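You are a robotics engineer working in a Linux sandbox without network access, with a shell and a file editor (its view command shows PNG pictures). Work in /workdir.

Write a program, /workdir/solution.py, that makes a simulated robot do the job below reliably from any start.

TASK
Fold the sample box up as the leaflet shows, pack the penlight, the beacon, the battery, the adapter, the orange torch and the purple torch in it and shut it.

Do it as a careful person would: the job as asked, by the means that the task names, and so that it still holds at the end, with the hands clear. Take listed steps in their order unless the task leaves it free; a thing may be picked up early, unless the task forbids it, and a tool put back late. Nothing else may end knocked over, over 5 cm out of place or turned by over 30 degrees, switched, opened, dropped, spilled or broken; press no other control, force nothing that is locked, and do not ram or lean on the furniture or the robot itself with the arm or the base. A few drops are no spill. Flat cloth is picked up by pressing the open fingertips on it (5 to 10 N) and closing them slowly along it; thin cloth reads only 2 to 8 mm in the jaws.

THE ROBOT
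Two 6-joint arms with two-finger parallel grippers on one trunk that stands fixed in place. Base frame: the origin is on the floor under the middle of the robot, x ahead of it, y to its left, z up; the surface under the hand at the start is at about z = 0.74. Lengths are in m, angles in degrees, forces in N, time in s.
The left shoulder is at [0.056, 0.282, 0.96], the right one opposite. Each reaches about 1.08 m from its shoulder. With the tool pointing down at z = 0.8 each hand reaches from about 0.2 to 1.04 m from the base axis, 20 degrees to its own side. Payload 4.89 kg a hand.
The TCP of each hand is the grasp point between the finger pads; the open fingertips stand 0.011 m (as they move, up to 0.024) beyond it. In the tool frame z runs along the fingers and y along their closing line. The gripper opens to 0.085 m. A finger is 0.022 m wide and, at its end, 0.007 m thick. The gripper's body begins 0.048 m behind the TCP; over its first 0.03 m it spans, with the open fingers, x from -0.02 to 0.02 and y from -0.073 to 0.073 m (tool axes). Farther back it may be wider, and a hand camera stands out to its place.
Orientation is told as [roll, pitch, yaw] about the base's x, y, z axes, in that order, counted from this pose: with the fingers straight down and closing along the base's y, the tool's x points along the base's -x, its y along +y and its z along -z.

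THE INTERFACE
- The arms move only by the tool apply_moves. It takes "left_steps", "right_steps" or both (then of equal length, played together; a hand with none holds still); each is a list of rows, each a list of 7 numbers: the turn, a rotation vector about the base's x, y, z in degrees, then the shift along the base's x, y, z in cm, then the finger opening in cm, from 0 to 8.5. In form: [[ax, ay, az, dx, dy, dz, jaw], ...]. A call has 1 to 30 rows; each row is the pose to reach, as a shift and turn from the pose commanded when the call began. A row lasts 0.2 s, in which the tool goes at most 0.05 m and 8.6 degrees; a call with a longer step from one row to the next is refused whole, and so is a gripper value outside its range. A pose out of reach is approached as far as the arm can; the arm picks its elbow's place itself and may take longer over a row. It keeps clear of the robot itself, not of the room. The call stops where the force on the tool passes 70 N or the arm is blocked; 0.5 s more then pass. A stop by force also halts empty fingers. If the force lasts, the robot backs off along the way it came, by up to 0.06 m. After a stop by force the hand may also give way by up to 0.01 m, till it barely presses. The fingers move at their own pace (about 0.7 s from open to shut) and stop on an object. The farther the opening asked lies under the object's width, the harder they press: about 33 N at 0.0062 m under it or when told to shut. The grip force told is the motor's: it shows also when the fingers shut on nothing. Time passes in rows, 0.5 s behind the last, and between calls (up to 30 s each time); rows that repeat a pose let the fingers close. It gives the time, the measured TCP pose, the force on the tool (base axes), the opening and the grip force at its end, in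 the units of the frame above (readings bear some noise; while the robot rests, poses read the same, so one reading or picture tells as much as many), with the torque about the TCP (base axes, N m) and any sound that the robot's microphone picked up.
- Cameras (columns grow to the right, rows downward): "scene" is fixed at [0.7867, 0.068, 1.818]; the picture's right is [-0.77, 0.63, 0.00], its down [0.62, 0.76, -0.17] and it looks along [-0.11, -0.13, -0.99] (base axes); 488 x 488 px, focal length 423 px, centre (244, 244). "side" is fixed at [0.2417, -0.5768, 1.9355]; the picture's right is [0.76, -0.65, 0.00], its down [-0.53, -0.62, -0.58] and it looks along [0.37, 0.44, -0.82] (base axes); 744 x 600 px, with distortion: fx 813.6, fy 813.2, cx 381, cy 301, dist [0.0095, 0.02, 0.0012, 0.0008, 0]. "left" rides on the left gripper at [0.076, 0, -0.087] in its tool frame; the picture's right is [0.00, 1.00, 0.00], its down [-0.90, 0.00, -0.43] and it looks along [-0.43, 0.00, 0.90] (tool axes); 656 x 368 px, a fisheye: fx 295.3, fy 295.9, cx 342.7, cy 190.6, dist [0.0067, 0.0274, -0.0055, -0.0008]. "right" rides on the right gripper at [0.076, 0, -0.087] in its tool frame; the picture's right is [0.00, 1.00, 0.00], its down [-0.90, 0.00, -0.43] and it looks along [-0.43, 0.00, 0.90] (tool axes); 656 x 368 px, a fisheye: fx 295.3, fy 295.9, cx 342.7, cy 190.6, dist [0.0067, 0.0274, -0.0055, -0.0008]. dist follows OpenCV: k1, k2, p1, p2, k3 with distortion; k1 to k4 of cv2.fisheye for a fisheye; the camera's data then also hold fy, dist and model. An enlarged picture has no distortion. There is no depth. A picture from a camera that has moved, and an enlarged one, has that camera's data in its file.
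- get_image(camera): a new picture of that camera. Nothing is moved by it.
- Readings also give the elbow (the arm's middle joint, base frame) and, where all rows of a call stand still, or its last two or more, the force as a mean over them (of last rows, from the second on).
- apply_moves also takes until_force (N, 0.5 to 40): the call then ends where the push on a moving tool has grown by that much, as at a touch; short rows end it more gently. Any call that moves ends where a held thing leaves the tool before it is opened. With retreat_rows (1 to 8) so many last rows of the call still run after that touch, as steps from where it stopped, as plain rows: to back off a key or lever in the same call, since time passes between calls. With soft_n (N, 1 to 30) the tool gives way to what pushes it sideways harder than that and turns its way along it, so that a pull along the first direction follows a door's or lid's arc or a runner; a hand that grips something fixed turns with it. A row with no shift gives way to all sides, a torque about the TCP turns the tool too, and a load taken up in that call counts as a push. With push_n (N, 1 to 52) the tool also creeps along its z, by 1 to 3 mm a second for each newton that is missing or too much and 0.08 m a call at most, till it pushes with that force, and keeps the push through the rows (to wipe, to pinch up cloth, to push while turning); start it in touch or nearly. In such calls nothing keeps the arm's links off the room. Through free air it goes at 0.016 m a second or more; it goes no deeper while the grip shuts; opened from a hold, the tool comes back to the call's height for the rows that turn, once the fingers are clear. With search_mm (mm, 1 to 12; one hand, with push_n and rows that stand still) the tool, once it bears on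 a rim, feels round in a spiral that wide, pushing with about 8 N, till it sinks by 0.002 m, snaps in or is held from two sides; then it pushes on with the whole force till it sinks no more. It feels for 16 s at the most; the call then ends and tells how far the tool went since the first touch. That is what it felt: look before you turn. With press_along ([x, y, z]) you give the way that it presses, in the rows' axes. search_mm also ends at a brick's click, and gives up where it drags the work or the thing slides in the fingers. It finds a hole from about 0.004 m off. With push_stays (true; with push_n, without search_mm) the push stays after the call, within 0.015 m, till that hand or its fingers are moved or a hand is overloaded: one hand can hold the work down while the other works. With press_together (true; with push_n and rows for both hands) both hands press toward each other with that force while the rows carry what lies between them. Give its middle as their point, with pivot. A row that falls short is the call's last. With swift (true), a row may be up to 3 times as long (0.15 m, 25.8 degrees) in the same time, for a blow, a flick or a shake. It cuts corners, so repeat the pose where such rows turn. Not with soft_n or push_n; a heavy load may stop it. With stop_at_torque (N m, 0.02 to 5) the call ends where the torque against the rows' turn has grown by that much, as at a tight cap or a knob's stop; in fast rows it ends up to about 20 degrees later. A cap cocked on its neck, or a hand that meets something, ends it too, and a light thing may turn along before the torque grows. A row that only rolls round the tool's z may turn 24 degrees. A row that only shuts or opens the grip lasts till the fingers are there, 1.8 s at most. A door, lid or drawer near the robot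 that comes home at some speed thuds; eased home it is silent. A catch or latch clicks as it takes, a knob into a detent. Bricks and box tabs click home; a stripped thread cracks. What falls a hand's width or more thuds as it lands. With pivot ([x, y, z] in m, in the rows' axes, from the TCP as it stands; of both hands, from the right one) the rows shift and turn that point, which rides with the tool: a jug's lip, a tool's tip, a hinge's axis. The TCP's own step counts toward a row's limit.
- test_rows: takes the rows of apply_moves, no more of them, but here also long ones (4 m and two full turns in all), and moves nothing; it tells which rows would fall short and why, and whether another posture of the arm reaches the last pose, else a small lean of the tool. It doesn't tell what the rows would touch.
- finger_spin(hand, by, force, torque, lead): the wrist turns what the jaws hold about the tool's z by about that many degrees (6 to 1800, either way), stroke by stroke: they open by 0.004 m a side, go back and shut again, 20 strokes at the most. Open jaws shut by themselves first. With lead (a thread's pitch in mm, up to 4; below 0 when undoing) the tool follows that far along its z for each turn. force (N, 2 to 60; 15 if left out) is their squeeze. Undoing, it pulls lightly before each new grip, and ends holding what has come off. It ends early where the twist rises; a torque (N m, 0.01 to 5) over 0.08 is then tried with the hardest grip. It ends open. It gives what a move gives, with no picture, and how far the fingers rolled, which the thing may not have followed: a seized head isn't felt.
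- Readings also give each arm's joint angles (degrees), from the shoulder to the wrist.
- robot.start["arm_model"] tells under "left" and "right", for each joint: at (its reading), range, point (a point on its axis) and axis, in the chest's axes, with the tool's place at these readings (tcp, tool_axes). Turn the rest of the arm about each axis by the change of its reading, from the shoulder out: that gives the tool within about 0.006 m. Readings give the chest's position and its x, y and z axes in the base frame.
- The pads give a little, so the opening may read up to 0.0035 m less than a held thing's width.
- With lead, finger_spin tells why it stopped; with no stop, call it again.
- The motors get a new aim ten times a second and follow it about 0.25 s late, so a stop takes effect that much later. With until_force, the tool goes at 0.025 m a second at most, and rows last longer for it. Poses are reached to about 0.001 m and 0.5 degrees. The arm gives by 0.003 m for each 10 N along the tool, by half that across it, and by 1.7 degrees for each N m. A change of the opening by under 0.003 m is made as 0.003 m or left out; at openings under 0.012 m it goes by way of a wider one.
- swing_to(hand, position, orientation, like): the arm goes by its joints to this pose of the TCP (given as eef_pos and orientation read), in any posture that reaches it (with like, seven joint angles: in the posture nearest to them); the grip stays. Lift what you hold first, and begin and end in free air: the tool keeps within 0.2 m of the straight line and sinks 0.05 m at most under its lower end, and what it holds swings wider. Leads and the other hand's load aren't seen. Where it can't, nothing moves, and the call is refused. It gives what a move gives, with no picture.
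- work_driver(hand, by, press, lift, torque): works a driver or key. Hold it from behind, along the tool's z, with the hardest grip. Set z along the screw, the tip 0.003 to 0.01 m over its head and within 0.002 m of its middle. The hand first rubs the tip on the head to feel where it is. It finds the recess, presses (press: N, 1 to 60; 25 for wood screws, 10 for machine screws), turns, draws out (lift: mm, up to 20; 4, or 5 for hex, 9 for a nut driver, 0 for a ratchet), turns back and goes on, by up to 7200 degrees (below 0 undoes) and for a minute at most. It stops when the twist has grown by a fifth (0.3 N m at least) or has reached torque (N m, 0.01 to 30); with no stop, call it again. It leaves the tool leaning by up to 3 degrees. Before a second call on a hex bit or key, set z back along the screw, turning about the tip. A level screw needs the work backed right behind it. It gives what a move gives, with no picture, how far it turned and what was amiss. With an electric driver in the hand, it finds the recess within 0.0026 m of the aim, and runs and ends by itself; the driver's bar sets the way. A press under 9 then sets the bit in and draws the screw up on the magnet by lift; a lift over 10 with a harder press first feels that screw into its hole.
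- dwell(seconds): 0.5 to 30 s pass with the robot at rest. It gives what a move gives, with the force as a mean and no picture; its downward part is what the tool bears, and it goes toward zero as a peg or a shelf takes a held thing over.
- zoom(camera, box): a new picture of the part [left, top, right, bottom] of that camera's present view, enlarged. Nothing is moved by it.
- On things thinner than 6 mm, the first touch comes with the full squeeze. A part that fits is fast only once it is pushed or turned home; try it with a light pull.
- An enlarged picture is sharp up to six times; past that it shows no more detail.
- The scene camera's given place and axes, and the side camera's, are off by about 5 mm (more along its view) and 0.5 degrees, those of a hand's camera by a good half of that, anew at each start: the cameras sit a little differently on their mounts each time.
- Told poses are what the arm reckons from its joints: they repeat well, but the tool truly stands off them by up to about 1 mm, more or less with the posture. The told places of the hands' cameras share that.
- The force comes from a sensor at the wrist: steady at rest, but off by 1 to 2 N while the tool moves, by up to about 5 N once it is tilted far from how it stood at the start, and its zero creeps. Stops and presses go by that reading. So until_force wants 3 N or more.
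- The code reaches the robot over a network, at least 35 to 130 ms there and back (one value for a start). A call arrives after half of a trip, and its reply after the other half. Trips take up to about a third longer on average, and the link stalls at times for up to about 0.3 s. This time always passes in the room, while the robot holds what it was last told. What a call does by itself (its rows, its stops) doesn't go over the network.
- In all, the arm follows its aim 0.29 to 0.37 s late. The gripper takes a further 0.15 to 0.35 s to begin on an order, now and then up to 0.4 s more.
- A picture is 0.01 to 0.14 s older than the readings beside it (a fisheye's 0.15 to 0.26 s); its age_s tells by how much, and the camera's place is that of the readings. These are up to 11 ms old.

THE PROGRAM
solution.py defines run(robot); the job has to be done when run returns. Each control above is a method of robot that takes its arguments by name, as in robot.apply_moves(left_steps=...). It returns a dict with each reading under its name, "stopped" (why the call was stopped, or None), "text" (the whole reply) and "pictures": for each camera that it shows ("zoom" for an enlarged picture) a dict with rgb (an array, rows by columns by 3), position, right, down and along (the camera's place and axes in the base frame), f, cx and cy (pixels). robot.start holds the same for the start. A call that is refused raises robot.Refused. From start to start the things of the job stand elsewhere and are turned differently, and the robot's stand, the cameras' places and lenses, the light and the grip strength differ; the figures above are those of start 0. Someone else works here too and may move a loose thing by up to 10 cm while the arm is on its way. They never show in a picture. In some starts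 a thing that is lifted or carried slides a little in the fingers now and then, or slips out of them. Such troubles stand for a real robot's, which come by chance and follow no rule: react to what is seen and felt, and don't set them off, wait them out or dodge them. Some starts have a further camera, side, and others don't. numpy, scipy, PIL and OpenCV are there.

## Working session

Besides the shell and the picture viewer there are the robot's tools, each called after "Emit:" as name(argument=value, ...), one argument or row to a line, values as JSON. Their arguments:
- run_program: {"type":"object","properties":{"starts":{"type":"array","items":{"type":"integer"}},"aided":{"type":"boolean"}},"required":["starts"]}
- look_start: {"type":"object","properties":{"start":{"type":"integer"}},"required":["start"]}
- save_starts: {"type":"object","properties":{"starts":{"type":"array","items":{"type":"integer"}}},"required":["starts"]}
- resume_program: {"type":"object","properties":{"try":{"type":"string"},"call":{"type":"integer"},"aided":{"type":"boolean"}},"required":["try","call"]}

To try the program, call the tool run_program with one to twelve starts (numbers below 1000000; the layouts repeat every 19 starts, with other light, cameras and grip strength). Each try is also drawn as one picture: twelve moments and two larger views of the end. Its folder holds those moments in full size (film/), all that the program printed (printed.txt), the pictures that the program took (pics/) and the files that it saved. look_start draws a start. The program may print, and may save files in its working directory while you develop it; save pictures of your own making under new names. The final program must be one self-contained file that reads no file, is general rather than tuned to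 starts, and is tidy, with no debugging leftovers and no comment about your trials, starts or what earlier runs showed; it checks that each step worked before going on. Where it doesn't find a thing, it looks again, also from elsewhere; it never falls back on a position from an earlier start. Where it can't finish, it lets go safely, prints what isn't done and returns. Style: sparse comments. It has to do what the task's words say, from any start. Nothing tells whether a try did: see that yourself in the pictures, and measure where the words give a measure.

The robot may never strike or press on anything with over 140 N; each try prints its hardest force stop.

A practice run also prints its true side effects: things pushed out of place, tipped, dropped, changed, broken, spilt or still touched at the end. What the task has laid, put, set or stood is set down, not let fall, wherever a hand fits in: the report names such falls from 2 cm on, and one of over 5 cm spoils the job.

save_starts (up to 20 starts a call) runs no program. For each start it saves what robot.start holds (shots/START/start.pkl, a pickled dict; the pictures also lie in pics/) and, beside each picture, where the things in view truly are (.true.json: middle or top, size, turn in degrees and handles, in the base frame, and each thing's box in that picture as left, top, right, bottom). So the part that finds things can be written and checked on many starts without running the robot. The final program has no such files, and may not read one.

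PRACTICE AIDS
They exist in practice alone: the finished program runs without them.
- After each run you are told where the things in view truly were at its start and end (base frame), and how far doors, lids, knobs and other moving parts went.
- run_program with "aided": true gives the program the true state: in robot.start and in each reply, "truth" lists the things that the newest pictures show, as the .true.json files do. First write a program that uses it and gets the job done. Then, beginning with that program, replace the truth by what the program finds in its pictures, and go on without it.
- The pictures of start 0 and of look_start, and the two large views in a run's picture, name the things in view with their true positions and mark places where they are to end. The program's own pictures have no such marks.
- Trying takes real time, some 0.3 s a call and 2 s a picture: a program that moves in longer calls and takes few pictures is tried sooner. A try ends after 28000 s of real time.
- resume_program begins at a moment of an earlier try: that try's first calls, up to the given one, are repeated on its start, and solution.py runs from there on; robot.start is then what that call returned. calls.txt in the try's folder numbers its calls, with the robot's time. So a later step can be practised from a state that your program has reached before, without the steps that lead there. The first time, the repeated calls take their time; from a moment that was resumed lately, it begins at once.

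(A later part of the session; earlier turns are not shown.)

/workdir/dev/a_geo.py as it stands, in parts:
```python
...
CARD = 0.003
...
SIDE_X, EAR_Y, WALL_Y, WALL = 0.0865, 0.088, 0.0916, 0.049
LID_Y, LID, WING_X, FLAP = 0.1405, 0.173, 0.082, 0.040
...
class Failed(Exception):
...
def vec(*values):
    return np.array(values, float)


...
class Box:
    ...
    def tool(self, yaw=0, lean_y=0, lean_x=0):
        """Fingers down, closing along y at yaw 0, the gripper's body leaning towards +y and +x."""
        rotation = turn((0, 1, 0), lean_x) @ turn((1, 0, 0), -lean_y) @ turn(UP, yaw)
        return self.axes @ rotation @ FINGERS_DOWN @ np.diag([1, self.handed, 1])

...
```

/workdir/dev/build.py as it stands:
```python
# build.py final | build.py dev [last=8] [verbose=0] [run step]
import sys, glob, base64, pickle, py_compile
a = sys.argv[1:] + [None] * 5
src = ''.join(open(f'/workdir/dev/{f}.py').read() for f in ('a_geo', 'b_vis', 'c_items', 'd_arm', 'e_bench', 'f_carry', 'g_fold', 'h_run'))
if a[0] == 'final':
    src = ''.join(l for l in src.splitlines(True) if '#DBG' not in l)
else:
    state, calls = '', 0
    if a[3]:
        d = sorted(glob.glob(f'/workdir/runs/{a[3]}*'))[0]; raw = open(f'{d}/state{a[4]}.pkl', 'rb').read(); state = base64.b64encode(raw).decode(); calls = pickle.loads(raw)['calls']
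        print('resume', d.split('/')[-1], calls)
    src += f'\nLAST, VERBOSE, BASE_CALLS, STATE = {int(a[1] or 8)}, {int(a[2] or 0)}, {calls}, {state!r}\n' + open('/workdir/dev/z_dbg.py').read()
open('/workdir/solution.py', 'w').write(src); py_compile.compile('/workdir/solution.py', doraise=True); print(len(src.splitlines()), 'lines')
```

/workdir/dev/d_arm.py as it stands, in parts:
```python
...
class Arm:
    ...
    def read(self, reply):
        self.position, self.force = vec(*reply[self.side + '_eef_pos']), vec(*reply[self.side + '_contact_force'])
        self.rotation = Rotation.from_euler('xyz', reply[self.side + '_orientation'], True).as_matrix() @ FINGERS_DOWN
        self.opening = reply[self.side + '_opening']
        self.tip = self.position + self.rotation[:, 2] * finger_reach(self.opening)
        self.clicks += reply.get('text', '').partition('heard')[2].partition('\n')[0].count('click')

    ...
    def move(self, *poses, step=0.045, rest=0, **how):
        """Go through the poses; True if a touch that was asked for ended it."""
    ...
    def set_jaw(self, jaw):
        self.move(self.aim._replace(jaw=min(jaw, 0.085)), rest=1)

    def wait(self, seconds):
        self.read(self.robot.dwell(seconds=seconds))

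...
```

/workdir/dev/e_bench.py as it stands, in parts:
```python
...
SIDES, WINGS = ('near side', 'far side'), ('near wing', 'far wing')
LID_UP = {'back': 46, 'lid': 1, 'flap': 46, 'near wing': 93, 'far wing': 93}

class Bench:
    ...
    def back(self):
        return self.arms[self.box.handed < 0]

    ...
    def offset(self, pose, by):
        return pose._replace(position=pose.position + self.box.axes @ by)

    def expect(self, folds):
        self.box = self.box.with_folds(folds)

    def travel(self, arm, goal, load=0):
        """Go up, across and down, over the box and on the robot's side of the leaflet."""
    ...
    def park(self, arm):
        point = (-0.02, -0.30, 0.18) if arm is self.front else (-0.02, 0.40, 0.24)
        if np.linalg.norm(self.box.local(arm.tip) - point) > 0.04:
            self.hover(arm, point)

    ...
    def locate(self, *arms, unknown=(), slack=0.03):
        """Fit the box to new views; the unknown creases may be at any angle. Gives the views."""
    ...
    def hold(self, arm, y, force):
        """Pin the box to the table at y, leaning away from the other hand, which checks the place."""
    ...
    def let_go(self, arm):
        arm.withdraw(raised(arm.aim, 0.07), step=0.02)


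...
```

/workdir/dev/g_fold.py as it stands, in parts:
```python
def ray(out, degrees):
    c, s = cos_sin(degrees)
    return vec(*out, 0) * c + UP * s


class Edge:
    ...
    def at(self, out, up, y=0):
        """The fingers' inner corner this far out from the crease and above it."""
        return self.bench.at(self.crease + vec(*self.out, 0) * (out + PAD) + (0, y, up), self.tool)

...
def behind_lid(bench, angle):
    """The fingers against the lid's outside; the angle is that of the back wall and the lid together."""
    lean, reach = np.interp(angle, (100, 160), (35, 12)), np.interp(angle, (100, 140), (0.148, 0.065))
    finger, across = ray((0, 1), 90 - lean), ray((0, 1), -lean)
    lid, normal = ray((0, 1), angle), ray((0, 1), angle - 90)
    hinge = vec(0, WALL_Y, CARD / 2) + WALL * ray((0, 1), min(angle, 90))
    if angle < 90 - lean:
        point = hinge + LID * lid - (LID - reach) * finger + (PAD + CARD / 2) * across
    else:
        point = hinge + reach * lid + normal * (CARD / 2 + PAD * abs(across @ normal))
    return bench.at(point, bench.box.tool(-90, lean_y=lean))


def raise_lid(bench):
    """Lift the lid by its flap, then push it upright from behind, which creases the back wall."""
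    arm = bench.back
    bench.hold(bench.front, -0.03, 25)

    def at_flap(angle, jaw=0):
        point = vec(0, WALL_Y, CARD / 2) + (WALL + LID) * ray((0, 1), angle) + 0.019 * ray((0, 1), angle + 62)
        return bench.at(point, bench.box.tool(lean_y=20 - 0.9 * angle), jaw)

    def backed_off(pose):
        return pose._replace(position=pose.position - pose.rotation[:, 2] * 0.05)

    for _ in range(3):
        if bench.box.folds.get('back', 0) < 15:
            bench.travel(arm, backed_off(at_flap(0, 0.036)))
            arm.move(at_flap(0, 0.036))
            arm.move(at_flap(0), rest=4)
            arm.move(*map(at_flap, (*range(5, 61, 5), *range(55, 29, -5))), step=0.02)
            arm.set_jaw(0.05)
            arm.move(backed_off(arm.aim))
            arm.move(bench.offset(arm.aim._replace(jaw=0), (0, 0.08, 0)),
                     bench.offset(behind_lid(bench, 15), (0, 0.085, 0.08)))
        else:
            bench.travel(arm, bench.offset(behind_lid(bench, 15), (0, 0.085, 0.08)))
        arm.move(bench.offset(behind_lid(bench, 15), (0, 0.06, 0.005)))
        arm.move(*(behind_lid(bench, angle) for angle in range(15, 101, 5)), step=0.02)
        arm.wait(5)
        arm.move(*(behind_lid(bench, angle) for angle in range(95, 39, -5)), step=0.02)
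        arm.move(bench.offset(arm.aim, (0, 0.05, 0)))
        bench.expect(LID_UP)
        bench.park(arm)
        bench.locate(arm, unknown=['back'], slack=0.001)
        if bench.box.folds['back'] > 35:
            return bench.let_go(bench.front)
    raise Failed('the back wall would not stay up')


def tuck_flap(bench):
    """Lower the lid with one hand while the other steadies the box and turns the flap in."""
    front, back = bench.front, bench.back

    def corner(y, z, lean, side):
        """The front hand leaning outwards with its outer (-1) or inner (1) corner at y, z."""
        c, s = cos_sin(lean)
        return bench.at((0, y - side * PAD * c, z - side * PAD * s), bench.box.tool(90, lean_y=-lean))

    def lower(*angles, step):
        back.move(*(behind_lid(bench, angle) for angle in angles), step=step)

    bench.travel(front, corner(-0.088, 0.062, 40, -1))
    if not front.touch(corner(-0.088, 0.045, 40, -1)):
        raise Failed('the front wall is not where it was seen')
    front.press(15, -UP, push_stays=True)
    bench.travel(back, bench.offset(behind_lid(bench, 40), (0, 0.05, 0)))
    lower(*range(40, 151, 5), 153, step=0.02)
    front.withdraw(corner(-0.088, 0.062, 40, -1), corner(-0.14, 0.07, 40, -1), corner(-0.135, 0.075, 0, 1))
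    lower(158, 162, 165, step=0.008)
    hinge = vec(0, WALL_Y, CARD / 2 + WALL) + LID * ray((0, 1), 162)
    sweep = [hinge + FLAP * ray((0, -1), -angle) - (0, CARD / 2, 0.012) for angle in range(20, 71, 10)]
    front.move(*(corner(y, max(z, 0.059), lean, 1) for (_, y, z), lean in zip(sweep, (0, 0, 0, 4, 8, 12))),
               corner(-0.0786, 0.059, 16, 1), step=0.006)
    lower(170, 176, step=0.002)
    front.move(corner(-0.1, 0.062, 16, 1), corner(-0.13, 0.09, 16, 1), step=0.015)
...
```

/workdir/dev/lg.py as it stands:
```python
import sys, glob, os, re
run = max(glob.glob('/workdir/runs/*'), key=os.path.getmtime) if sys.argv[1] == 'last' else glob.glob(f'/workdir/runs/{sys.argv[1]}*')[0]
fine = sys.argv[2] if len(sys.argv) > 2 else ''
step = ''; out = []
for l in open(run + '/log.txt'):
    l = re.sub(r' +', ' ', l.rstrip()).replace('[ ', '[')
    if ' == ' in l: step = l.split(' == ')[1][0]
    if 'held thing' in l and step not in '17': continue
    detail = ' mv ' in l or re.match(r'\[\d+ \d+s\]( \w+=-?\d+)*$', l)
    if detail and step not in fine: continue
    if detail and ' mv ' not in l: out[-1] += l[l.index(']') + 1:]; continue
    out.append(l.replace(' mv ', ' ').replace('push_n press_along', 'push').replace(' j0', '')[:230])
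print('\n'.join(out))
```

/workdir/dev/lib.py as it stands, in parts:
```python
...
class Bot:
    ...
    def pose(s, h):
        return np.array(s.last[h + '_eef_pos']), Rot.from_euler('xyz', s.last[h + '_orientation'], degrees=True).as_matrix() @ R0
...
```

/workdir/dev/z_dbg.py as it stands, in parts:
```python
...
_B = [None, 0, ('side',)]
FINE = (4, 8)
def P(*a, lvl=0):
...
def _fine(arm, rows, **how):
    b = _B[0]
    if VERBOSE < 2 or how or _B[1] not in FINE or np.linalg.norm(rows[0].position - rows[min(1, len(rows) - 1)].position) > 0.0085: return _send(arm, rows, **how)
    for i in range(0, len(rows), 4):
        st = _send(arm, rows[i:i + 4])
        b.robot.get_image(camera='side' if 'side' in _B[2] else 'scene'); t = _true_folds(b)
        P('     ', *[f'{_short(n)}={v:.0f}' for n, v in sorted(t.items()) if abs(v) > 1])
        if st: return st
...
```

```bash
cd /workdir/dev; python3 - <<'E'
s=open('g_fold.py').read()
old=s[s.index("def raise_lid(bench):"):s.index("def tuck_flap(bench):")]
new='''def raise_lid(bench):
    """Swing the lid upright by its flap, which creases the back wall, and let it back to where it rests."""
    arm = bench.back
    bench.hold(bench.front, -0.02, 25)

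    def at_flap(angle, jaw=0):
        flap = angle + np.interp(angle, (0, 45, 90), (68, 52, 41))
        point = vec(0, WALL_Y, CARD / 2) + (WALL + LID) * ray((0, 1), angle) + 0.019 * ray((0, 1), flap)
        return bench.at(point, bench.box.tool(lean_y=90 - flap), jaw)

    def backed_off(pose):
        return pose._replace(position=pose.position - pose.rotation[:, 2] * 0.05)

    for _ in range(3):
        first = bench.box.folds.get('back', 0)
        bench.travel(arm, backed_off(at_flap(first, 0.036)))
        arm.move(at_flap(first, 0.036))
        arm.move(at_flap(first), rest=4)
        arm.move(*map(at_flap, np.linspace(first, 91, 19)), step=0.02)
        arm.wait(5)
        arm.move(*map(at_flap, range(86, 45, -5)), step=0.02)
        arm.set_jaw(0.05)
        arm.move(backed_off(arm.aim))
        bench.expect(LID_UP)
        bench.park(arm)
        bench.locate(arm, unknown=['back'], slack=0.001)
        if bench.box.folds['back'] > 35:
            return bench.let_go(bench.front)
    raise Failed('the back wall would not stay up')


'''
s=s.replace(old,new)
open('g_fold.py','w').write(s)
s=open('z_dbg.py').read()
s=s.replace("FINE = (4, 8)","FINE = (6, 8)").replace("> 0.0085: return _send","> (0.0085 if _B[1] != 6 else 0.021): return _send")
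open('z_dbg.py','w').write(s)
E
python3 build.py dev 8 2 042 6
```

```text
resume 042_start1 201
1275 lines
```

Emit:
resume_program(
  try="042_start1",
  call=201,
  aided=true,
)

```text
start 1: the program ran to its end; ended at 416 s after 25 calls; force stops 1, the hardest at 70 N; side effects: none; picture: runs/044_start1/film.png
truly, at the start (base frame, m): sample box middle [0.62, -0.182, 0.741], turned -5.0 degrees; penlight middle [0.651, 0.302, 0.749], turned -40.0 degrees; sample box inside top [0.62, -0.18, 0.743], turned -5.0 degrees; beacon middle [0.884, 0.322, 0.753], turned 3.0 degrees; battery middle [0.758, 0.243, 0.748], turned -129.0 degrees; adapter middle [0.814, -0.505, 0.751], turned -67.0 degrees; torch middle [0.543, -0.462, 0.751], turned -17.0 degrees; torch middle [0.645, -0.481, 0.751], turned -20.0 degrees; sample box lid flap middle [0.648, 0.151, 0.741], turned to 0.0 degrees (shut 90.0, open 0.0); sample box left lid wing middle [0.539, 0.056, 0.741], turned to 0.0 degrees (shut 90.0, open 0.0); sample box lid middle [0.639, 0.044, 0.741], turned to 0.0 degrees (shut 90.0, open 0.0); sample box inner wall middle [0.606, -0.353, 0.741], turned to 0.0 degrees (shut 90.0, open 0.0); sample box wall top middle [0.608, -0.326, 0.741], turned to -0.0 degrees (shut 90.0, open 0.0); sample box right lid wing middle [0.74, 0.039, 0.741], turned to 0.0 degrees (shut 90.0, open 0.0); sample box front wall middle [0.61, -0.298, 0.741], turned to -0.0 degrees (shut 90.0, open 0.0); sample box right front ear middle [0.721, -0.308, 0.741], turned to -0.0 degrees (shut 90.0, open 0.0)
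truly, at the end (base frame, m): sample box middle [0.627, -0.207, 0.741], turned -5.0 degrees; penlight middle [0.651, 0.302, 0.749], turned -40.0 degrees; sample box inside top [0.627, -0.205, 0.743], turned -5.0 degrees; beacon middle [0.884, 0.322, 0.753], turned 3.0 degrees; battery middle [0.758, 0.243, 0.748], turned -129.0 degrees; adapter middle [0.814, -0.505, 0.751], turned -67.0 degrees; torch middle [0.543, -0.462, 0.751], turned -17.0 degrees; torch middle [0.645, -0.481, 0.751], turned -20.0 degrees; sample box wall top middle [0.619, -0.295, 0.791], turned to 86.9 degrees (shut 90.0, open 0.0); sample box inner wall middle [0.619, -0.291, 0.767], turned to 92.3 degrees (shut 90.0, open 0.0); sample box front wall middle [0.619, -0.298, 0.766], turned to 89.4 degrees (shut 90.0, open 0.0); sample box right side middle [0.713, -0.215, 0.766], turned to 90.0 degrees (shut 90.0, open 0.0); sample box left side middle [0.541, -0.199, 0.766], turned to 90.0 degrees (shut 90.0, open 0.0); sample box lid flap middle [0.658, 0.122, 0.753], turned to 33.6 degrees (shut 90.0, open 0.0); sample box left front ear middle [0.562, -0.289, 0.766], turned to 89.6 degrees (shut 90.0, open 0.0); sample box right back ear middle [0.694, -0.126, 0.766], turned to 94.0 degrees (shut 90.0, open 0.0)
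truly, parts that move: sample box lid flap turns from 90 (shut) to 0 (open) degrees: 0 at the start, 0 to 44.2 on the way, 33.6 at the end; sample box left lid wing turns from 90 (shut) to 0 (open) degrees: 0 at the start, 0 to 91.7 on the way, 91.7 at the end; sample box lid turns from 90 (shut) to 0 (open) degrees: 0 at the start, -0.7 to 0 on the way, -0.7 at the end; sample box inner wall turns from 90 (shut) to 0 (open) degrees: 0 at the start, 0 to 92.3 on the way, 92.3 at the end; sample box wall top turns from 90 (shut) to 0 (open) degrees: -0 at the start, -0 to 86.9 on the way, 86.9 at the end; sample box right lid wing turns from 90 (shut) to 0 (open) degrees: 0 at the start, 0 to 93.9 on the way, 93.9 at the end; sample box front wall turns from 90 (shut) to 0 (open) degrees: -0 at the start, -0 to 89.4 on the way, 89.4 at the end; sample box right front ear turns from 90 (shut) to 0 (open) degrees: -0 at the start, -0 to -0 on the way, -0 at the end
FAILED raising the back wall and the lid the left arm stopped: stopped in row 4 (right hand): the force on the tool passed its limit at 70 N (the readings are from after the stop); the commanded pose is now the measured one
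```

```bash
cd /workdir/dev; python3 lg.py last 68
```

```text
[201 392s] == 6 raising the back wall and the lid
[202 394s] r 9 tip [-0. -19.7 18.3] f [1.1 0.7 0.9] j30
[203 396s] r 6 tip [0.6 -20.4 8.6] f [1.8 0.4 1. ] j30 until_force
[204 398s] r 5 tip [0.8 -20.5 7.9] f [-3. -1.3 25.8] j31 push push_stays
[205 399s] l 4 tip [2.7 282.7 133.7] f [-0.5 0.7 -0.1] fbe=94 fs=90 flap=44 front=89 inner=92 nbe=94 ns=90 top=87
[207 401s] l 4 tip [10.2 205.8 136.4] f [-0. -0.7 -0.4] fbe=94 fs=90 front=89 inner=92 nbe=94 ns=90 top=87
[209 402s] l 4 tip [17.5 129.1 139.8] f [-0.2 0.2 0.2] fbe=94 fs=90 front=89 inner=92 nbe=94 ns=90 top=87
[211 404s] l 2 tip [19.2 109.6 140.6] f [0.5 0.4 -0.3] fbe=94 fs=90 front=89 inner=92 nbe=94 ns=90 top=87
[214 406s] locate [628. -184.4 -5.1] err [0. -0.4] m359 c0 top=90/87 inner=90/92 flap=47/nan nbe=97/94 nw=93/nan fbe=95/94 fw=94/nan
[215 408s] l 9 tip [-0.9 339. 65.7] f [0.4 -0.7 -0.7] j36
[216 409s] l 2 tip [0.8 327.6 23.7] f [-0.9 17.9 7.1] j38
[217 411s] STOP stopped in row 4 (right hand): the force on the tool passed its limit at 70 N (the readings are from after the stop); the commanded pose is now the me
[217 411s] l 4 tip [2.2 327.4 24.1] f [0.5 -0.3 -0.5] fbe=94 fs=90 flap=32 front=89 inner=92 nfe=90 ns=90 top=87
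[218 411s] FAILED the left arm stopped: stopped in row 4 (right hand): the force on the tool passed its limit at 70 N (the readings are from after the stop); the commanded pose is now the measured one ['raise_lid:1093', 'move:497'
[219 412s] l 4 tip [1.5 327.7 103.8] f [0.1 -0.9 -1.8] fbe=94 fs=90 front=89 inner=92 nbe=94 nfe=90 ns=90 top=87
[221 413s] l 1 tip [1.6 327.8 123.9] f [0. -0.2 -1.6] fbe=94 fs=90 front=89 inner=92 nbe=94 nfe=90 ns=90 top=87
[223 415s] r 4 tip [1. -23.7 87.6] f [1.9 0.1 0. ] j30 fbe=94 fs=90 flap=34 front=89 inner=92 nfe=90 ns=90 top=87
[225 416s] r 1 tip [0.9 -23.5 107.7] f [2. 1.3 1.3] j30 fbe=94 fs=90 flap=34 front=89 inner=92 nfe=90 ns=90 top=87
```

```bash
cd /workdir/dev; python3 - <<'E'
s=open('g_fold.py').read()
s=s.replace('''        first = bench.box.folds.get('back', 0)
        bench.travel(arm, backed_off(at_flap(first, 0.036)))
        arm.move(at_flap(first, 0.036))
        arm.move(at_flap(first), rest=4)
''','''        first = bench.box.folds.get('back', 0)
        astride = bench.offset(at_flap(first, 0.04), 0.008 * ray((0, 1), first - 22))
        bench.travel(arm, backed_off(astride))
        arm.move(astride, step=0.02)
        arm.move(at_flap(first, 0.025), at_flap(first), rest=4)
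''')
open('g_fold.py','w').write(s)
E
python3 build.py dev 8 2 042 6
```

```text
resume 042_start1 201
1276 lines
```

Emit:
resume_program(
  try="042_start1",
  call=201,
  aided=true,
)

```text
start 1: the program ran to its end; ended at 434 s after 48 calls; force stops 0; side effects: sample box flap is still touched; picture: runs/045_start1/film.png
truly, at the start (base frame, m): sample box middle [0.62, -0.182, 0.741], turned -5.0 degrees; penlight middle [0.651, 0.302, 0.749], turned -40.0 degrees; sample box inside top [0.62, -0.18, 0.743], turned -5.0 degrees; beacon middle [0.884, 0.322, 0.753], turned 3.0 degrees; battery middle [0.758, 0.243, 0.748], turned -129.0 degrees; adapter middle [0.814, -0.505, 0.751], turned -67.0 degrees; torch middle [0.543, -0.462, 0.751], turned -17.0 degrees; torch middle [0.645, -0.481, 0.751], turned -20.0 degrees; sample box lid flap middle [0.648, 0.151, 0.741], turned to 0.0 degrees (shut 90.0, open 0.0); sample box left lid wing middle [0.539, 0.056, 0.741], turned to 0.0 degrees (shut 90.0, open 0.0); sample box lid middle [0.639, 0.044, 0.741], turned to 0.0 degrees (shut 90.0, open 0.0); sample box inner wall middle [0.606, -0.353, 0.741], turned to 0.0 degrees (shut 90.0, open 0.0); sample box wall top middle [0.608, -0.326, 0.741], turned to -0.0 degrees (shut 90.0, open 0.0); sample box right lid wing middle [0.74, 0.039, 0.741], turned to 0.0 degrees (shut 90.0, open 0.0); sample box front wall middle [0.61, -0.298, 0.741], turned to -0.0 degrees (shut 90.0, open 0.0); sample box right front ear middle [0.721, -0.308, 0.741], turned to -0.0 degrees (shut 90.0, open 0.0)
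truly, at the end (base frame, m): sample box middle [0.649, -0.187, 0.797], turned -1.0 degrees; penlight middle [0.651, 0.302, 0.749], turned -40.0 degrees; sample box inside top [0.649, -0.186, 0.799], turned -1.0 degrees; beacon middle [0.884, 0.322, 0.753], turned 3.0 degrees; battery middle [0.758, 0.243, 0.748], turned -129.0 degrees; adapter middle [0.814, -0.505, 0.751], turned -67.0 degrees; torch middle [0.543, -0.462, 0.751], turned -17.0 degrees; torch middle [0.645, -0.481, 0.751], turned -20.0 degrees; sample box lid flap middle [0.637, -0.093, 1.086], turned to 37.1 degrees (shut 90.0, open 0.0); sample box left side middle [0.562, -0.2, 0.813], turned to 90.0 degrees (shut 90.0, open 0.0); sample box left back ear middle [0.588, -0.129, 0.863], turned to 94.4 degrees (shut 90.0, open 0.0); sample box back wall middle [0.647, -0.107, 0.873], turned to 46.6 degrees (shut 90.0, open 0.0); sample box wall top middle [0.649, -0.288, 0.787], turned to 86.9 degrees (shut 90.0, open 0.0); sample box inner wall middle [0.65, -0.271, 0.77], turned to 92.3 degrees (shut 90.0, open 0.0); sample box right back ear middle [0.706, -0.13, 0.868], turned to 94.3 degrees (shut 90.0, open 0.0); sample box right side middle [0.735, -0.202, 0.821], turned to 90.0 degrees (shut 90.0, open 0.0)
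truly, parts that move: sample box lid flap turns from 90 (shut) to 0 (open) degrees: 0 at the start, 0 to 67.9 on the way, 37.1 at the end; sample box left lid wing turns from 90 (shut) to 0 (open) degrees: 0 at the start, 0 to 91.7 on the way, 91.7 at the end; sample box lid turns from 90 (shut) to 0 (open) degrees: 0 at the start, 0 to 13.2 on the way, 8.6 at the end; sample box inner wall turns from 90 (shut) to 0 (open) degrees: 0 at the start, 0 to 92.3 on the way, 92.3 at the end; sample box wall top turns from 90 (shut) to 0 (open) degrees: -0 at the start, -0 to 86.9 on the way, 86.9 at the end; sample box right lid wing turns from 90 (shut) to 0 (open) degrees: 0 at the start, 0 to 93.9 on the way, 93.9 at the end; sample box front wall turns from 90 (shut) to 0 (open) degrees: -0 at the start, -0 to 89.4 on the way, 89.4 at the end; sample box right front ear turns from 90 (shut) to 0 (open) degrees: -0 at the start, -0 to -0 on the way, -0 at the end
FAILED raising the back wall and the lid the left arm stopped: it fell short
```

```bash
cd /workdir/dev; python3 lg.py last 68 | sed 's/ fbe=94//; s/ fs=90//; s/ front=89//; s/ inner=92//; s/ nbe=94//; s/ ns=90//; s/ top=87//; s/ nfe=90//; s/ ffe=90//'
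```

```text
[201 392s] == 6 raising the back wall and the lid
[202 394s] r 9 tip [0.4 -19.6 18.4] f [1.2 0.6 0.9] j30
[203 396s] r 6 tip [1. -20. 8.6] f [1.8 0.4 1.3] j30 until_force
[204 398s] r 5 tip [1.4 -20.2 7.9] f [-1.1 2.6 25.5] j31 push push_stays
[205 399s] l 4 tip [2.1 282.9 133.5] f [0.2 0.6 0.2] flap=44
[207 401s] l 4 tip [10.3 206.2 136.8] f [-0. 0.3 -0.1]
[209 403s] l 4 tip [17.3 128.6 140.8] f [-0.4 -0. 0.3]
[211 404s] l 2 tip [18.8 109.7 140.6] f [-0.2 -0.2 -0.1]
[214 406s] locate [628. -184.7 -5.1] err [0. -0.7] m360 c1 top=90/87 inner=90/92 flap=47/nan nbe=96/94 nw=93/nan fbe=95/94 fw=94/nan
[215 408s] l 10 tip [-0.4 346.9 62.8] f [0.1 -0.7 -0.5] j40
[216 410s] l 3 tip [-0.4 328.1 17. ] f [-0. -0.8 -1.3] j40 flap=44
[218 412s] l 4 tip [-0.5 321.1 20.1] f [-0.3 1.8 -0.7] j3 flap=68
[220 413s] l 2 tip [-0.5 321.1 20.1] f [-0.1 2.1 -0.8] j3 flap=68
[222 415s] l 4 tip [-0.5 317.6 49.2] f [1.1 3.1 -0.8] j3 flap=64 lid=5
[224 416s] l 4 tip [-0.6 306.3 88.5] f [1.2 0.3 -1.1] j3 flap=60 lid=10
[226 418s] l 4 tip [-1. 288.7 124.5] f [0.5 -0.1 -1.8] j3 flap=55 lid=13
[228 419s] l 4 tip [-0.9 265.6 157.3] f [1.2 -0.3 -1.3] j3 flap=51 lid=12
[230 421s] l 4 tip [-0.9 236.2 185.8] f [1.4 -0.1 -2.3] j3 flap=48 lid=12
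[232 422s] l 4 tip [-1.1 203.4 208.6] f [1.1 0.4 -0.9] j3 flap=46 lid=10
[234 424s] l 4 tip [-1.2 165.5 225.2] f [2.3 0.7 -0.5] j3 flap=44 lid=10
[236 425s] l 2 tip [-1.2 146.4 231. ] f [-0.9 1.4 -1.2] j3 flap=43 lid=9
[238 427s] l 4 tip [-1.1 106.8 237.7] f [0.1 0.9 -1.5] j3 flap=41 lid=8
[240 428s] left hand out of reach, approached as far as the arm can: row 2 (row 2: joint 3 at its end (1 is at the shoulder); short by 0.012 m and 2.0 degrees)
[240 428s] l 3 tip [-1.8 99.9 237.9] f [7.5 2. 1.8] j3 flap=41 lid=9
[241 428s] FAILED the left arm stopped: it fell short ['raise_lid:1095', 'move:497']
[242 429s] l 4 tip [-1.2 94.5 303.9] f [0.3 -0.6 -14.3] j4 flap=37
[244 431s] l 2 tip [0.5 91.5 330.3] f [-1.4 -3.6 -31.2] j4 flap=34
[246 432s] r 4 tip [-1.4 -19. 73.7] f [1.3 0.4 0.4] j30 flap=37
[248 434s] r 4 tip [-0.4 -20. 107.8] f [1.8 0.6 1. ] j30 back=47 flap=37
```

```bash
cd /workdir/dev; python3 - <<'E'
s=open('g_fold.py').read()
old=s[s.index("def raise_lid(bench):"):s.index("def tuck_flap(bench):")]
new='''def lift_lid(bench):
    """Swing the lid up by its flap, far enough for it to rest where fingers fit behind it."""
    arm, first = bench.back, bench.box.folds.get('back', 0)

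    def at_flap(angle, jaw=0):
        flap = angle + np.interp(angle, (0, 35, 72), (68, 52, 38))
        point = vec(0, WALL_Y, CARD / 2) + (WALL + LID) * ray((0, 1), angle) + 0.019 * ray((0, 1), flap)
        return bench.at(point, bench.box.tool(lean_y=90 - flap), jaw)

    def backed_off(pose):
        return pose._replace(position=pose.position - pose.rotation[:, 2] * 0.05)

    astride = bench.offset(at_flap(first, 0.04), 0.008 * ray((0, 1), first - 22))
    bench.travel(arm, backed_off(astride))
    arm.move(astride, step=0.02)
    arm.move(at_flap(first, 0.025), at_flap(first), rest=4)
    arm.move(*map(at_flap, np.linspace(first, 72, 16)), step=0.02)
    arm.wait(6)
    arm.move(*map(at_flap, range(66, 35, -5)), step=0.02)
    arm.set_jaw(0.05)
    arm.move(backed_off(arm.aim))
    bench.expect({'back': 35})


def reach_behind(bench):
    """Bring the fingers in behind the lid; gives the angle at which they stand."""
    angle = bench.box.folds['back'] + bench.box.folds.get('lid', 0) - 8
    bench.travel(bench.back, bench.offset(behind_lid(bench, angle), (0, 0.06, 0)))
    bench.back.move(behind_lid(bench, angle), step=0.02)
    return round(angle)


def raise_lid(bench):
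    arm = bench.back
    bench.hold(bench.front, -0.02, 25)
    for _ in range(4):
        if bench.box.folds.get('back', 0) < 27:
            lift_lid(bench)
        else:
            arm.move(*(behind_lid(bench, angle) for angle in range(reach_behind(bench), 103, 4)), step=0.02)
            arm.wait(5)
            arm.move(*(behind_lid(bench, angle) for angle in range(95, 39, -5)), step=0.02)
            arm.move(bench.offset(arm.aim, (0, 0.05, 0)))
            bench.expect(LID_UP)
        bench.park(arm)
        bench.locate(arm, unknown=['back'], slack=0.001)
        if bench.box.folds['back'] > 42:
            return bench.let_go(bench.front)
    raise Failed('the back wall would not stay up')


'''
s=s.replace(old,new)
s=s.replace('''    bench.travel(back, bench.offset(behind_lid(bench, 40), (0, 0.05, 0)))
    lower(*range(40, 151, 5), 153, step=0.02)''','''    lower(*range(reach_behind(bench), 151, 5), 153, step=0.02)''')
open('g_fold.py','w').write(s)
s=open('z_dbg.py').read()
s=s.replace("FINE = (6, 8)","FINE = (8,)").replace("> (0.0085 if _B[1] != 6 else 0.021): return _send","> 0.0085: return _send")
open('z_dbg.py','w').write(s)
E
python3 build.py dev 8 2 042 6
```

```text
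resume 042_start1 201
1294 lines
```

Emit:
resume_program(
  try="042_start1",
  call=201,
  aided=true,
)

```text
start 1: the program ran to its end; ended at 508 s after 48 calls; force stops 0; side effects: none; picture: runs/046_start1/film.png
truly, at the start (base frame, m): sample box middle [0.62, -0.182, 0.741], turned -5.0 degrees; penlight middle [0.651, 0.302, 0.749], turned -40.0 degrees; sample box inside top [0.62, -0.18, 0.743], turned -5.0 degrees; beacon middle [0.884, 0.322, 0.753], turned 3.0 degrees; battery middle [0.758, 0.243, 0.748], turned -129.0 degrees; adapter middle [0.814, -0.505, 0.751], turned -67.0 degrees; torch middle [0.543, -0.462, 0.751], turned -17.0 degrees; torch middle [0.645, -0.481, 0.751], turned -20.0 degrees; sample box lid flap middle [0.648, 0.151, 0.741], turned to 0.0 degrees (shut 90.0, open 0.0); sample box left lid wing middle [0.539, 0.056, 0.741], turned to 0.0 degrees (shut 90.0, open 0.0); sample box lid middle [0.639, 0.044, 0.741], turned to 0.0 degrees (shut 90.0, open 0.0); sample box inner wall middle [0.606, -0.353, 0.741], turned to 0.0 degrees (shut 90.0, open 0.0); sample box wall top middle [0.608, -0.326, 0.741], turned to -0.0 degrees (shut 90.0, open 0.0); sample box right lid wing middle [0.74, 0.039, 0.741], turned to 0.0 degrees (shut 90.0, open 0.0); sample box front wall middle [0.61, -0.298, 0.741], turned to -0.0 degrees (shut 90.0, open 0.0); sample box right front ear middle [0.721, -0.308, 0.741], turned to -0.0 degrees (shut 90.0, open 0.0)
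truly, at the end (base frame, m): sample box middle [0.629, -0.185, 0.741], turned -5.0 degrees; penlight middle [0.651, 0.302, 0.749], turned -40.0 degrees; sample box inside top [0.629, -0.183, 0.743], turned -5.0 degrees; beacon middle [0.884, 0.322, 0.753], turned 3.0 degrees; battery middle [0.758, 0.243, 0.748], turned -129.0 degrees; adapter middle [0.814, -0.505, 0.751], turned -67.0 degrees; torch middle [0.543, -0.462, 0.751], turned -17.0 degrees; torch middle [0.645, -0.481, 0.751], turned -20.0 degrees; sample box wall top middle [0.621, -0.273, 0.791], turned to 86.9 degrees (shut 90.0, open 0.0); sample box inner wall middle [0.621, -0.269, 0.767], turned to 92.3 degrees (shut 90.0, open 0.0); sample box front wall middle [0.621, -0.276, 0.766], turned to 89.4 degrees (shut 90.0, open 0.0); sample box left front ear middle [0.564, -0.268, 0.766], turned to 89.6 degrees (shut 90.0, open 0.0); sample box left side middle [0.543, -0.177, 0.766], turned to 90.0 degrees (shut 90.0, open 0.0); sample box right side middle [0.715, -0.193, 0.766], turned to 90.0 degrees (shut 90.0, open 0.0); sample box left back ear middle [0.578, -0.094, 0.766], turned to 94.3 degrees (shut 90.0, open 0.0); sample box right back ear middle [0.696, -0.104, 0.766], turned to 94.3 degrees (shut 90.0, open 0.0)
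truly, parts that move: sample box lid flap turns from 90 (shut) to 0 (open) degrees: 0 at the start, 0 to 68.1 on the way, 44.2 at the end; sample box left lid wing turns from 90 (shut) to 0 (open) degrees: 0 at the start, 0 to 91.7 on the way, 91.7 at the end; sample box lid turns from 90 (shut) to 0 (open) degrees: 0 at the start, -0.8 to 10.4 on the way, -0.1 at the end; sample box inner wall turns from 90 (shut) to 0 (open) degrees: 0 at the start, 0 to 92.3 on the way, 92.3 at the end; sample box wall top turns from 90 (shut) to 0 (open) degrees: -0 at the start, -0 to 86.9 on the way, 86.9 at the end; sample box right lid wing turns from 90 (shut) to 0 (open) degrees: 0 at the start, 0 to 93.9 on the way, 93.9 at the end; sample box front wall turns from 90 (shut) to 0 (open) degrees: -0 at the start, -0 to 89.4 on the way, 89.4 at the end; sample box right front ear turns from 90 (shut) to 0 (open) degrees: -0 at the start, -0 to 89.6 on the way, 89.6 at the end
FAILED raising the back wall and the lid the back wall would not stay up
```

```bash
cd /workdir/dev; python3 lg.py last 68 | sed 's/ fbe=94//; s/ fs=90//; s/ front=89//; s/ inner=92//; s/ nbe=94//; s/ ns=90//; s/ top=87//; s/ nfe=90//; s/ ffe=90//'
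```

```text
[201 392s] == 6 raising the back wall and the lid
[202 394s] r 9 tip [0.4 -19.6 18.4] f [1.2 0.6 0.9] j30
[203 396s] r 6 tip [1. -20. 8.6] f [1.8 0.4 1.3] j30 until_force
[204 398s] r 5 tip [1.4 -20.2 7.9] f [-1.1 2.6 25.5] j31 push push_stays
[205 402s] l 14 tip [19.3 109.6 140.4] f [0.7 0.7 -0.4]
[207 403s] locate [628.3 -184.6 -5.1] err [0.4 -0.6] m351 c1 top=90/87 inner=90/92 flap=47/nan nbe=96/94 nw=93/nan fbe=95/94 fw=94/nan
[208 406s] l 10 tip [-0.5 347.3 62.9] f [0.1 -0.7 -0.9] j40
[209 407s] l 3 tip [-0.6 327.7 16.5] f [-0.7 -0.6 -0.4] j40
[210 410s] l 6 tip [-0.4 321.3 20.6] f [0.7 3.4 1.9] j3
[211 415s] l 23 tip [-1.2 154.2 231.4] f [1.5 1.5 1.9] j3
[213 425s] l 14 tip [-0.7 272.3 152.4] f [-0.2 0.9 1.1] j3
[214 427s] l 2 tip [-0.4 272.2 154.8] f [-0.6 0.3 0.1] j50
[215 428s] l 2 tip [-0.6 274.2 204.1] f [-0.1 -0. -0.5] j50
[216 430s] l 6 tip [-20.8 399.7 240.7] f [1. -0.3 -0.1]
[218 431s] locate [628. -184.7 -5.3] err [0.1 -0.7] m356 c0 top=90/87 inner=90/92 back=24/nan flap=44/nan nbe=96/94 nw=94/nan fbe=95/94 fw=96/nan
[219 433s] l 5 tip [-1.1 311.8 162.8] f [-0.3 -0.3 1. ] j40
[220 434s] l 3 tip [-1. 304.5 113.9] f [0.3 -0.5 -0.2] j40
[221 436s] l 6 tip [-0.4 296.5 112.3] f [0.4 -1.8 -0.2] j3
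[222 440s] l 16 tip [-0.8 154. 229.9] f [1.7 -0.3 -4.3] j3
[224 450s] l 14 tip [-0.7 271.1 152. ] f [1. -3. -2.2] j3
[225 452s] l 2 tip [-0.7 271.9 155.1] f [0.1 -0.6 0.1] j50
[226 453s] l 2 tip [-0.9 274.5 203.8] f [0.1 0. -0.5] j50
[227 455s] l 6 tip [-20.8 400. 240.6] f [-0.8 -0.4 -0.8]
[229 456s] locate [627.9 -184.6 -5.4] err [-0.1 -0.7] m316 c3 top=90/87 inner=90/92 back=28/nan flap=44/nan nbe=96/nan nw=94/nan/94 fw=96/nan
[230 460s] l 14 tip [-0.9 356.2 49.1] f [-0.3 -1.4 -1.3]
[231 461s] l 4 tip [-1. 296.7 48.9] f [-0.6 -0.1 -1.8]
[232 466s] l 21 tip [-1.3 75.1 198.3] f [-0.1 -0.4 -1.9]
[234 475s] l 12 tip [-0.7 257.5 117.4] f [-0.5 -1.1 -1.6]
[235 476s] l 2 tip [-1.2 307.6 118.2] f [-0.2 -0.9 -1.3]
[236 480s] l 14 tip [-20.6 400.3 241.3] f [-0.5 0.1 0.5]
[238 481s] locate [628. -184.9 -5.5] err [-1. 0.] m319 c1 top=90/87 inner=90/92 back=38/nan lid=1/nan flap=44/nan nbe=96/94 nw=94/nan/nan fw=95/nan
[239 484s] l 14 tip [-0.7 336.9 90.3] f [0.2 -0.4 -2.3]
[240 486s] l 4 tip [-0.7 276.9 90.3] f [0.4 -0.7 -1.7]
[241 490s] l 18 tip [-1.4 77.6 199. ] f [-0.7 0. -2. ]
[243 499s] l 12 tip [-1.4 257.8 117.5] f [-0.8 -0.8 -1.5]
[244 500s] l 2 tip [-0.8 307.7 117.8] f [-0.1 -1.2 -1.7]
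[245 504s] l 14 tip [-20.5 399.9 240.7] f [-0.3 0.4 -0.1]
[247 505s] locate [628.1 -185.1 -5.6] err [-0.9 -0.2] m305 c0 top=90/87 inner=90/92 back=40/nan lid=1/nan flap=44/nan nbe=96/94 nw=94/nan/94 fw=94/nan
[247 505s] FAILED the back wall would not stay up ['raise_lid:1124']
[248 507s] l 6 tip [-22. 400.5 341. ] f [-0.2 0.8 -1. ]
[249 508s] r 5 tip [-2.1 -18.9 98.2] f [1.5 0.4 0. ] j30
```

```bash
cd /workdir/dev; python3 - <<'E'
s=open('g_fold.py').read()
old=s[s.index("def raise_lid(bench):"):s.index("def tuck_flap(bench):")]
new='''def raise_lid(bench):
    arm = bench.back
    bench.hold(bench.front, -0.02, 25)
    for _ in range(4):
        lifted = bench.box.folds.get('back', 0) > 18
        if lifted:
            arm.move(*(behind_lid(bench, angle) for angle in range(reach_behind(bench), 103, 4)), step=0.02)
            arm.wait(6)
            arm.move(*(behind_lid(bench, angle) for angle in range(95, 29, -5)), step=0.02)
            arm.move(bench.offset(arm.aim, (0, 0.05, 0)))
            bench.expect(LID_UP)
        else:
            lift_lid(bench)
        bench.park(arm)
        bench.locate(arm, unknown=['back'], slack=0.001)
        if lifted and bench.box.folds['back'] > 32:
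            return bench.let_go(bench.front)
    raise Failed('the back wall would not stay up')


'''
s=s.replace(old,new)
s=s.replace("    lean, reach = np.interp(angle, (100, 160), (35, 12)), np.interp(angle, (100, 140), (0.148, 0.065))\n",
"    lean = np.interp(angle, (20, 50, 100, 160), (46, 35, 35, 12))\n    reach = np.interp(angle, (100, 140), (0.148, 0.065))\n")
s=s.replace("range(66, 35, -5)), step=0.02)","range(66, 25, -5)), step=0.02)").replace("bench.expect({'back': 35})","bench.expect({'back': 25})")
open('g_fold.py','w').write(s)
s=open('e_bench.py').read()
s=s.replace("LID_UP = {'back': 46,","LID_UP = {'back': 40,")
open('e_bench.py','w').write(s)
E
python3 build.py dev 8 2 042 6
```

```text
resume 042_start1 201
1296 lines
```

Emit:
resume_program(
  try="042_start1",
  call=201,
  aided=true,
)

```text
start 1: the program ran to its end; ended at 715 s after 195 calls; force stops 0; side effects: none; picture: runs/047_start1/film.png
truly, at the start (base frame, m): sample box middle [0.62, -0.182, 0.741], turned -5.0 degrees; penlight middle [0.651, 0.302, 0.749], turned -40.0 degrees; sample box inside top [0.62, -0.18, 0.743], turned -5.0 degrees; beacon middle [0.884, 0.322, 0.753], turned 3.0 degrees; battery middle [0.758, 0.243, 0.748], turned -129.0 degrees; adapter middle [0.814, -0.505, 0.751], turned -67.0 degrees; torch middle [0.543, -0.462, 0.751], turned -17.0 degrees; torch middle [0.645, -0.481, 0.751], turned -20.0 degrees; sample box lid flap middle [0.648, 0.151, 0.741], turned to 0.0 degrees (shut 90.0, open 0.0); sample box left lid wing middle [0.539, 0.056, 0.741], turned to 0.0 degrees (shut 90.0, open 0.0); sample box lid middle [0.639, 0.044, 0.741], turned to 0.0 degrees (shut 90.0, open 0.0); sample box inner wall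 middle [0.606, -0.353, 0.741], turned to 0.0 degrees (shut 90.0, open 0.0); sample box wall top middle [0.608, -0.326, 0.741], turned to -0.0 degrees (shut 90.0, open 0.0); sample box right lid wing middle [0.74, 0.039, 0.741], turned to 0.0 degrees (shut 90.0, open 0.0); sample box front wall middle [0.61, -0.298, 0.741], turned to -0.0 degrees (shut 90.0, open 0.0); sample box right front ear middle [0.721, -0.308, 0.741], turned to -0.0 degrees (shut 90.0, open 0.0)
truly, at the end (base frame, m): sample box middle [0.629, -0.184, 0.741], turned -5.0 degrees; sample box inside top [0.629, -0.183, 0.743], turned -5.0 degrees; sample box wall top middle [0.621, -0.273, 0.791], turned to 87.0 degrees (shut 90.0, open 0.0); sample box front wall middle [0.62, -0.276, 0.766], turned to 89.4 degrees (shut 90.0, open 0.0); sample box left front ear middle [0.564, -0.267, 0.766], turned to 89.6 degrees (shut 90.0, open 0.0); sample box inner wall middle [0.621, -0.269, 0.767], turned to 92.2 degrees (shut 90.0, open 0.0); sample box lid flap middle [0.622, -0.264, 0.765], turned to 85.4 degrees (shut 90.0, open 0.0); sample box lid middle [0.63, -0.177, 0.788], turned to 94.3 degrees (shut 90.0, open 0.0); sample box left side middle [0.543, -0.176, 0.766], turned to 90.0 degrees (shut 90.0, open 0.0); red gear middle [0.585, -0.775, 0.752], turned -90.0 degrees; sample box left lid wing middle [0.548, -0.172, 0.768], turned to 91.2 degrees (shut 90.0, open 0.0); sample box right side middle [0.715, -0.192, 0.766], turned to 90.0 degrees (shut 90.0, open 0.0); short cell middle [0.745, -0.75, 0.748], turned 10.0 degrees; white gear middle [0.665, -0.785, 0.746], turned -90.0 degrees; sample box back wall middle [0.638, -0.092, 0.766], turned to 87.5 degrees (shut 90.0, open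 0.0); sample box left back ear middle [0.578, -0.091, 0.766], turned to 89.4 degrees (shut 90.0, open 0.0)
truly, parts that move: sample box lid flap turns from 90 (shut) to 0 (open) degrees: 0 at the start, 0 to 97.3 on the way, 85.4 at the end; sample box left lid wing turns from 90 (shut) to 0 (open) degrees: 0 at the start, 0 to 91.7 on the way, 91.2 at the end; sample box lid turns from 90 (shut) to 0 (open) degrees: 0 at the start, -0.6 to 94.3 on the way, 94.3 at the end; sample box inner wall turns from 90 (shut) to 0 (open) degrees: 0 at the start, 0 to 92.3 on the way, 92.2 at the end; sample box wall top turns from 90 (shut) to 0 (open) degrees: -0 at the start, -0 to 87 on the way, 87 at the end; sample box right lid wing turns from 90 (shut) to 0 (open) degrees: 0 at the start, 0 to 93.9 on the way, 93.2 at the end; sample box front wall turns from 90 (shut) to 0 (open) degrees: -0 at the start, -0 to 89.4 on the way, 89.4 at the end; sample box right front ear turns from 90 (shut) to 0 (open) degrees: -0 at the start, -0 to 89.6 on the way, 89.6 at the end
done
```

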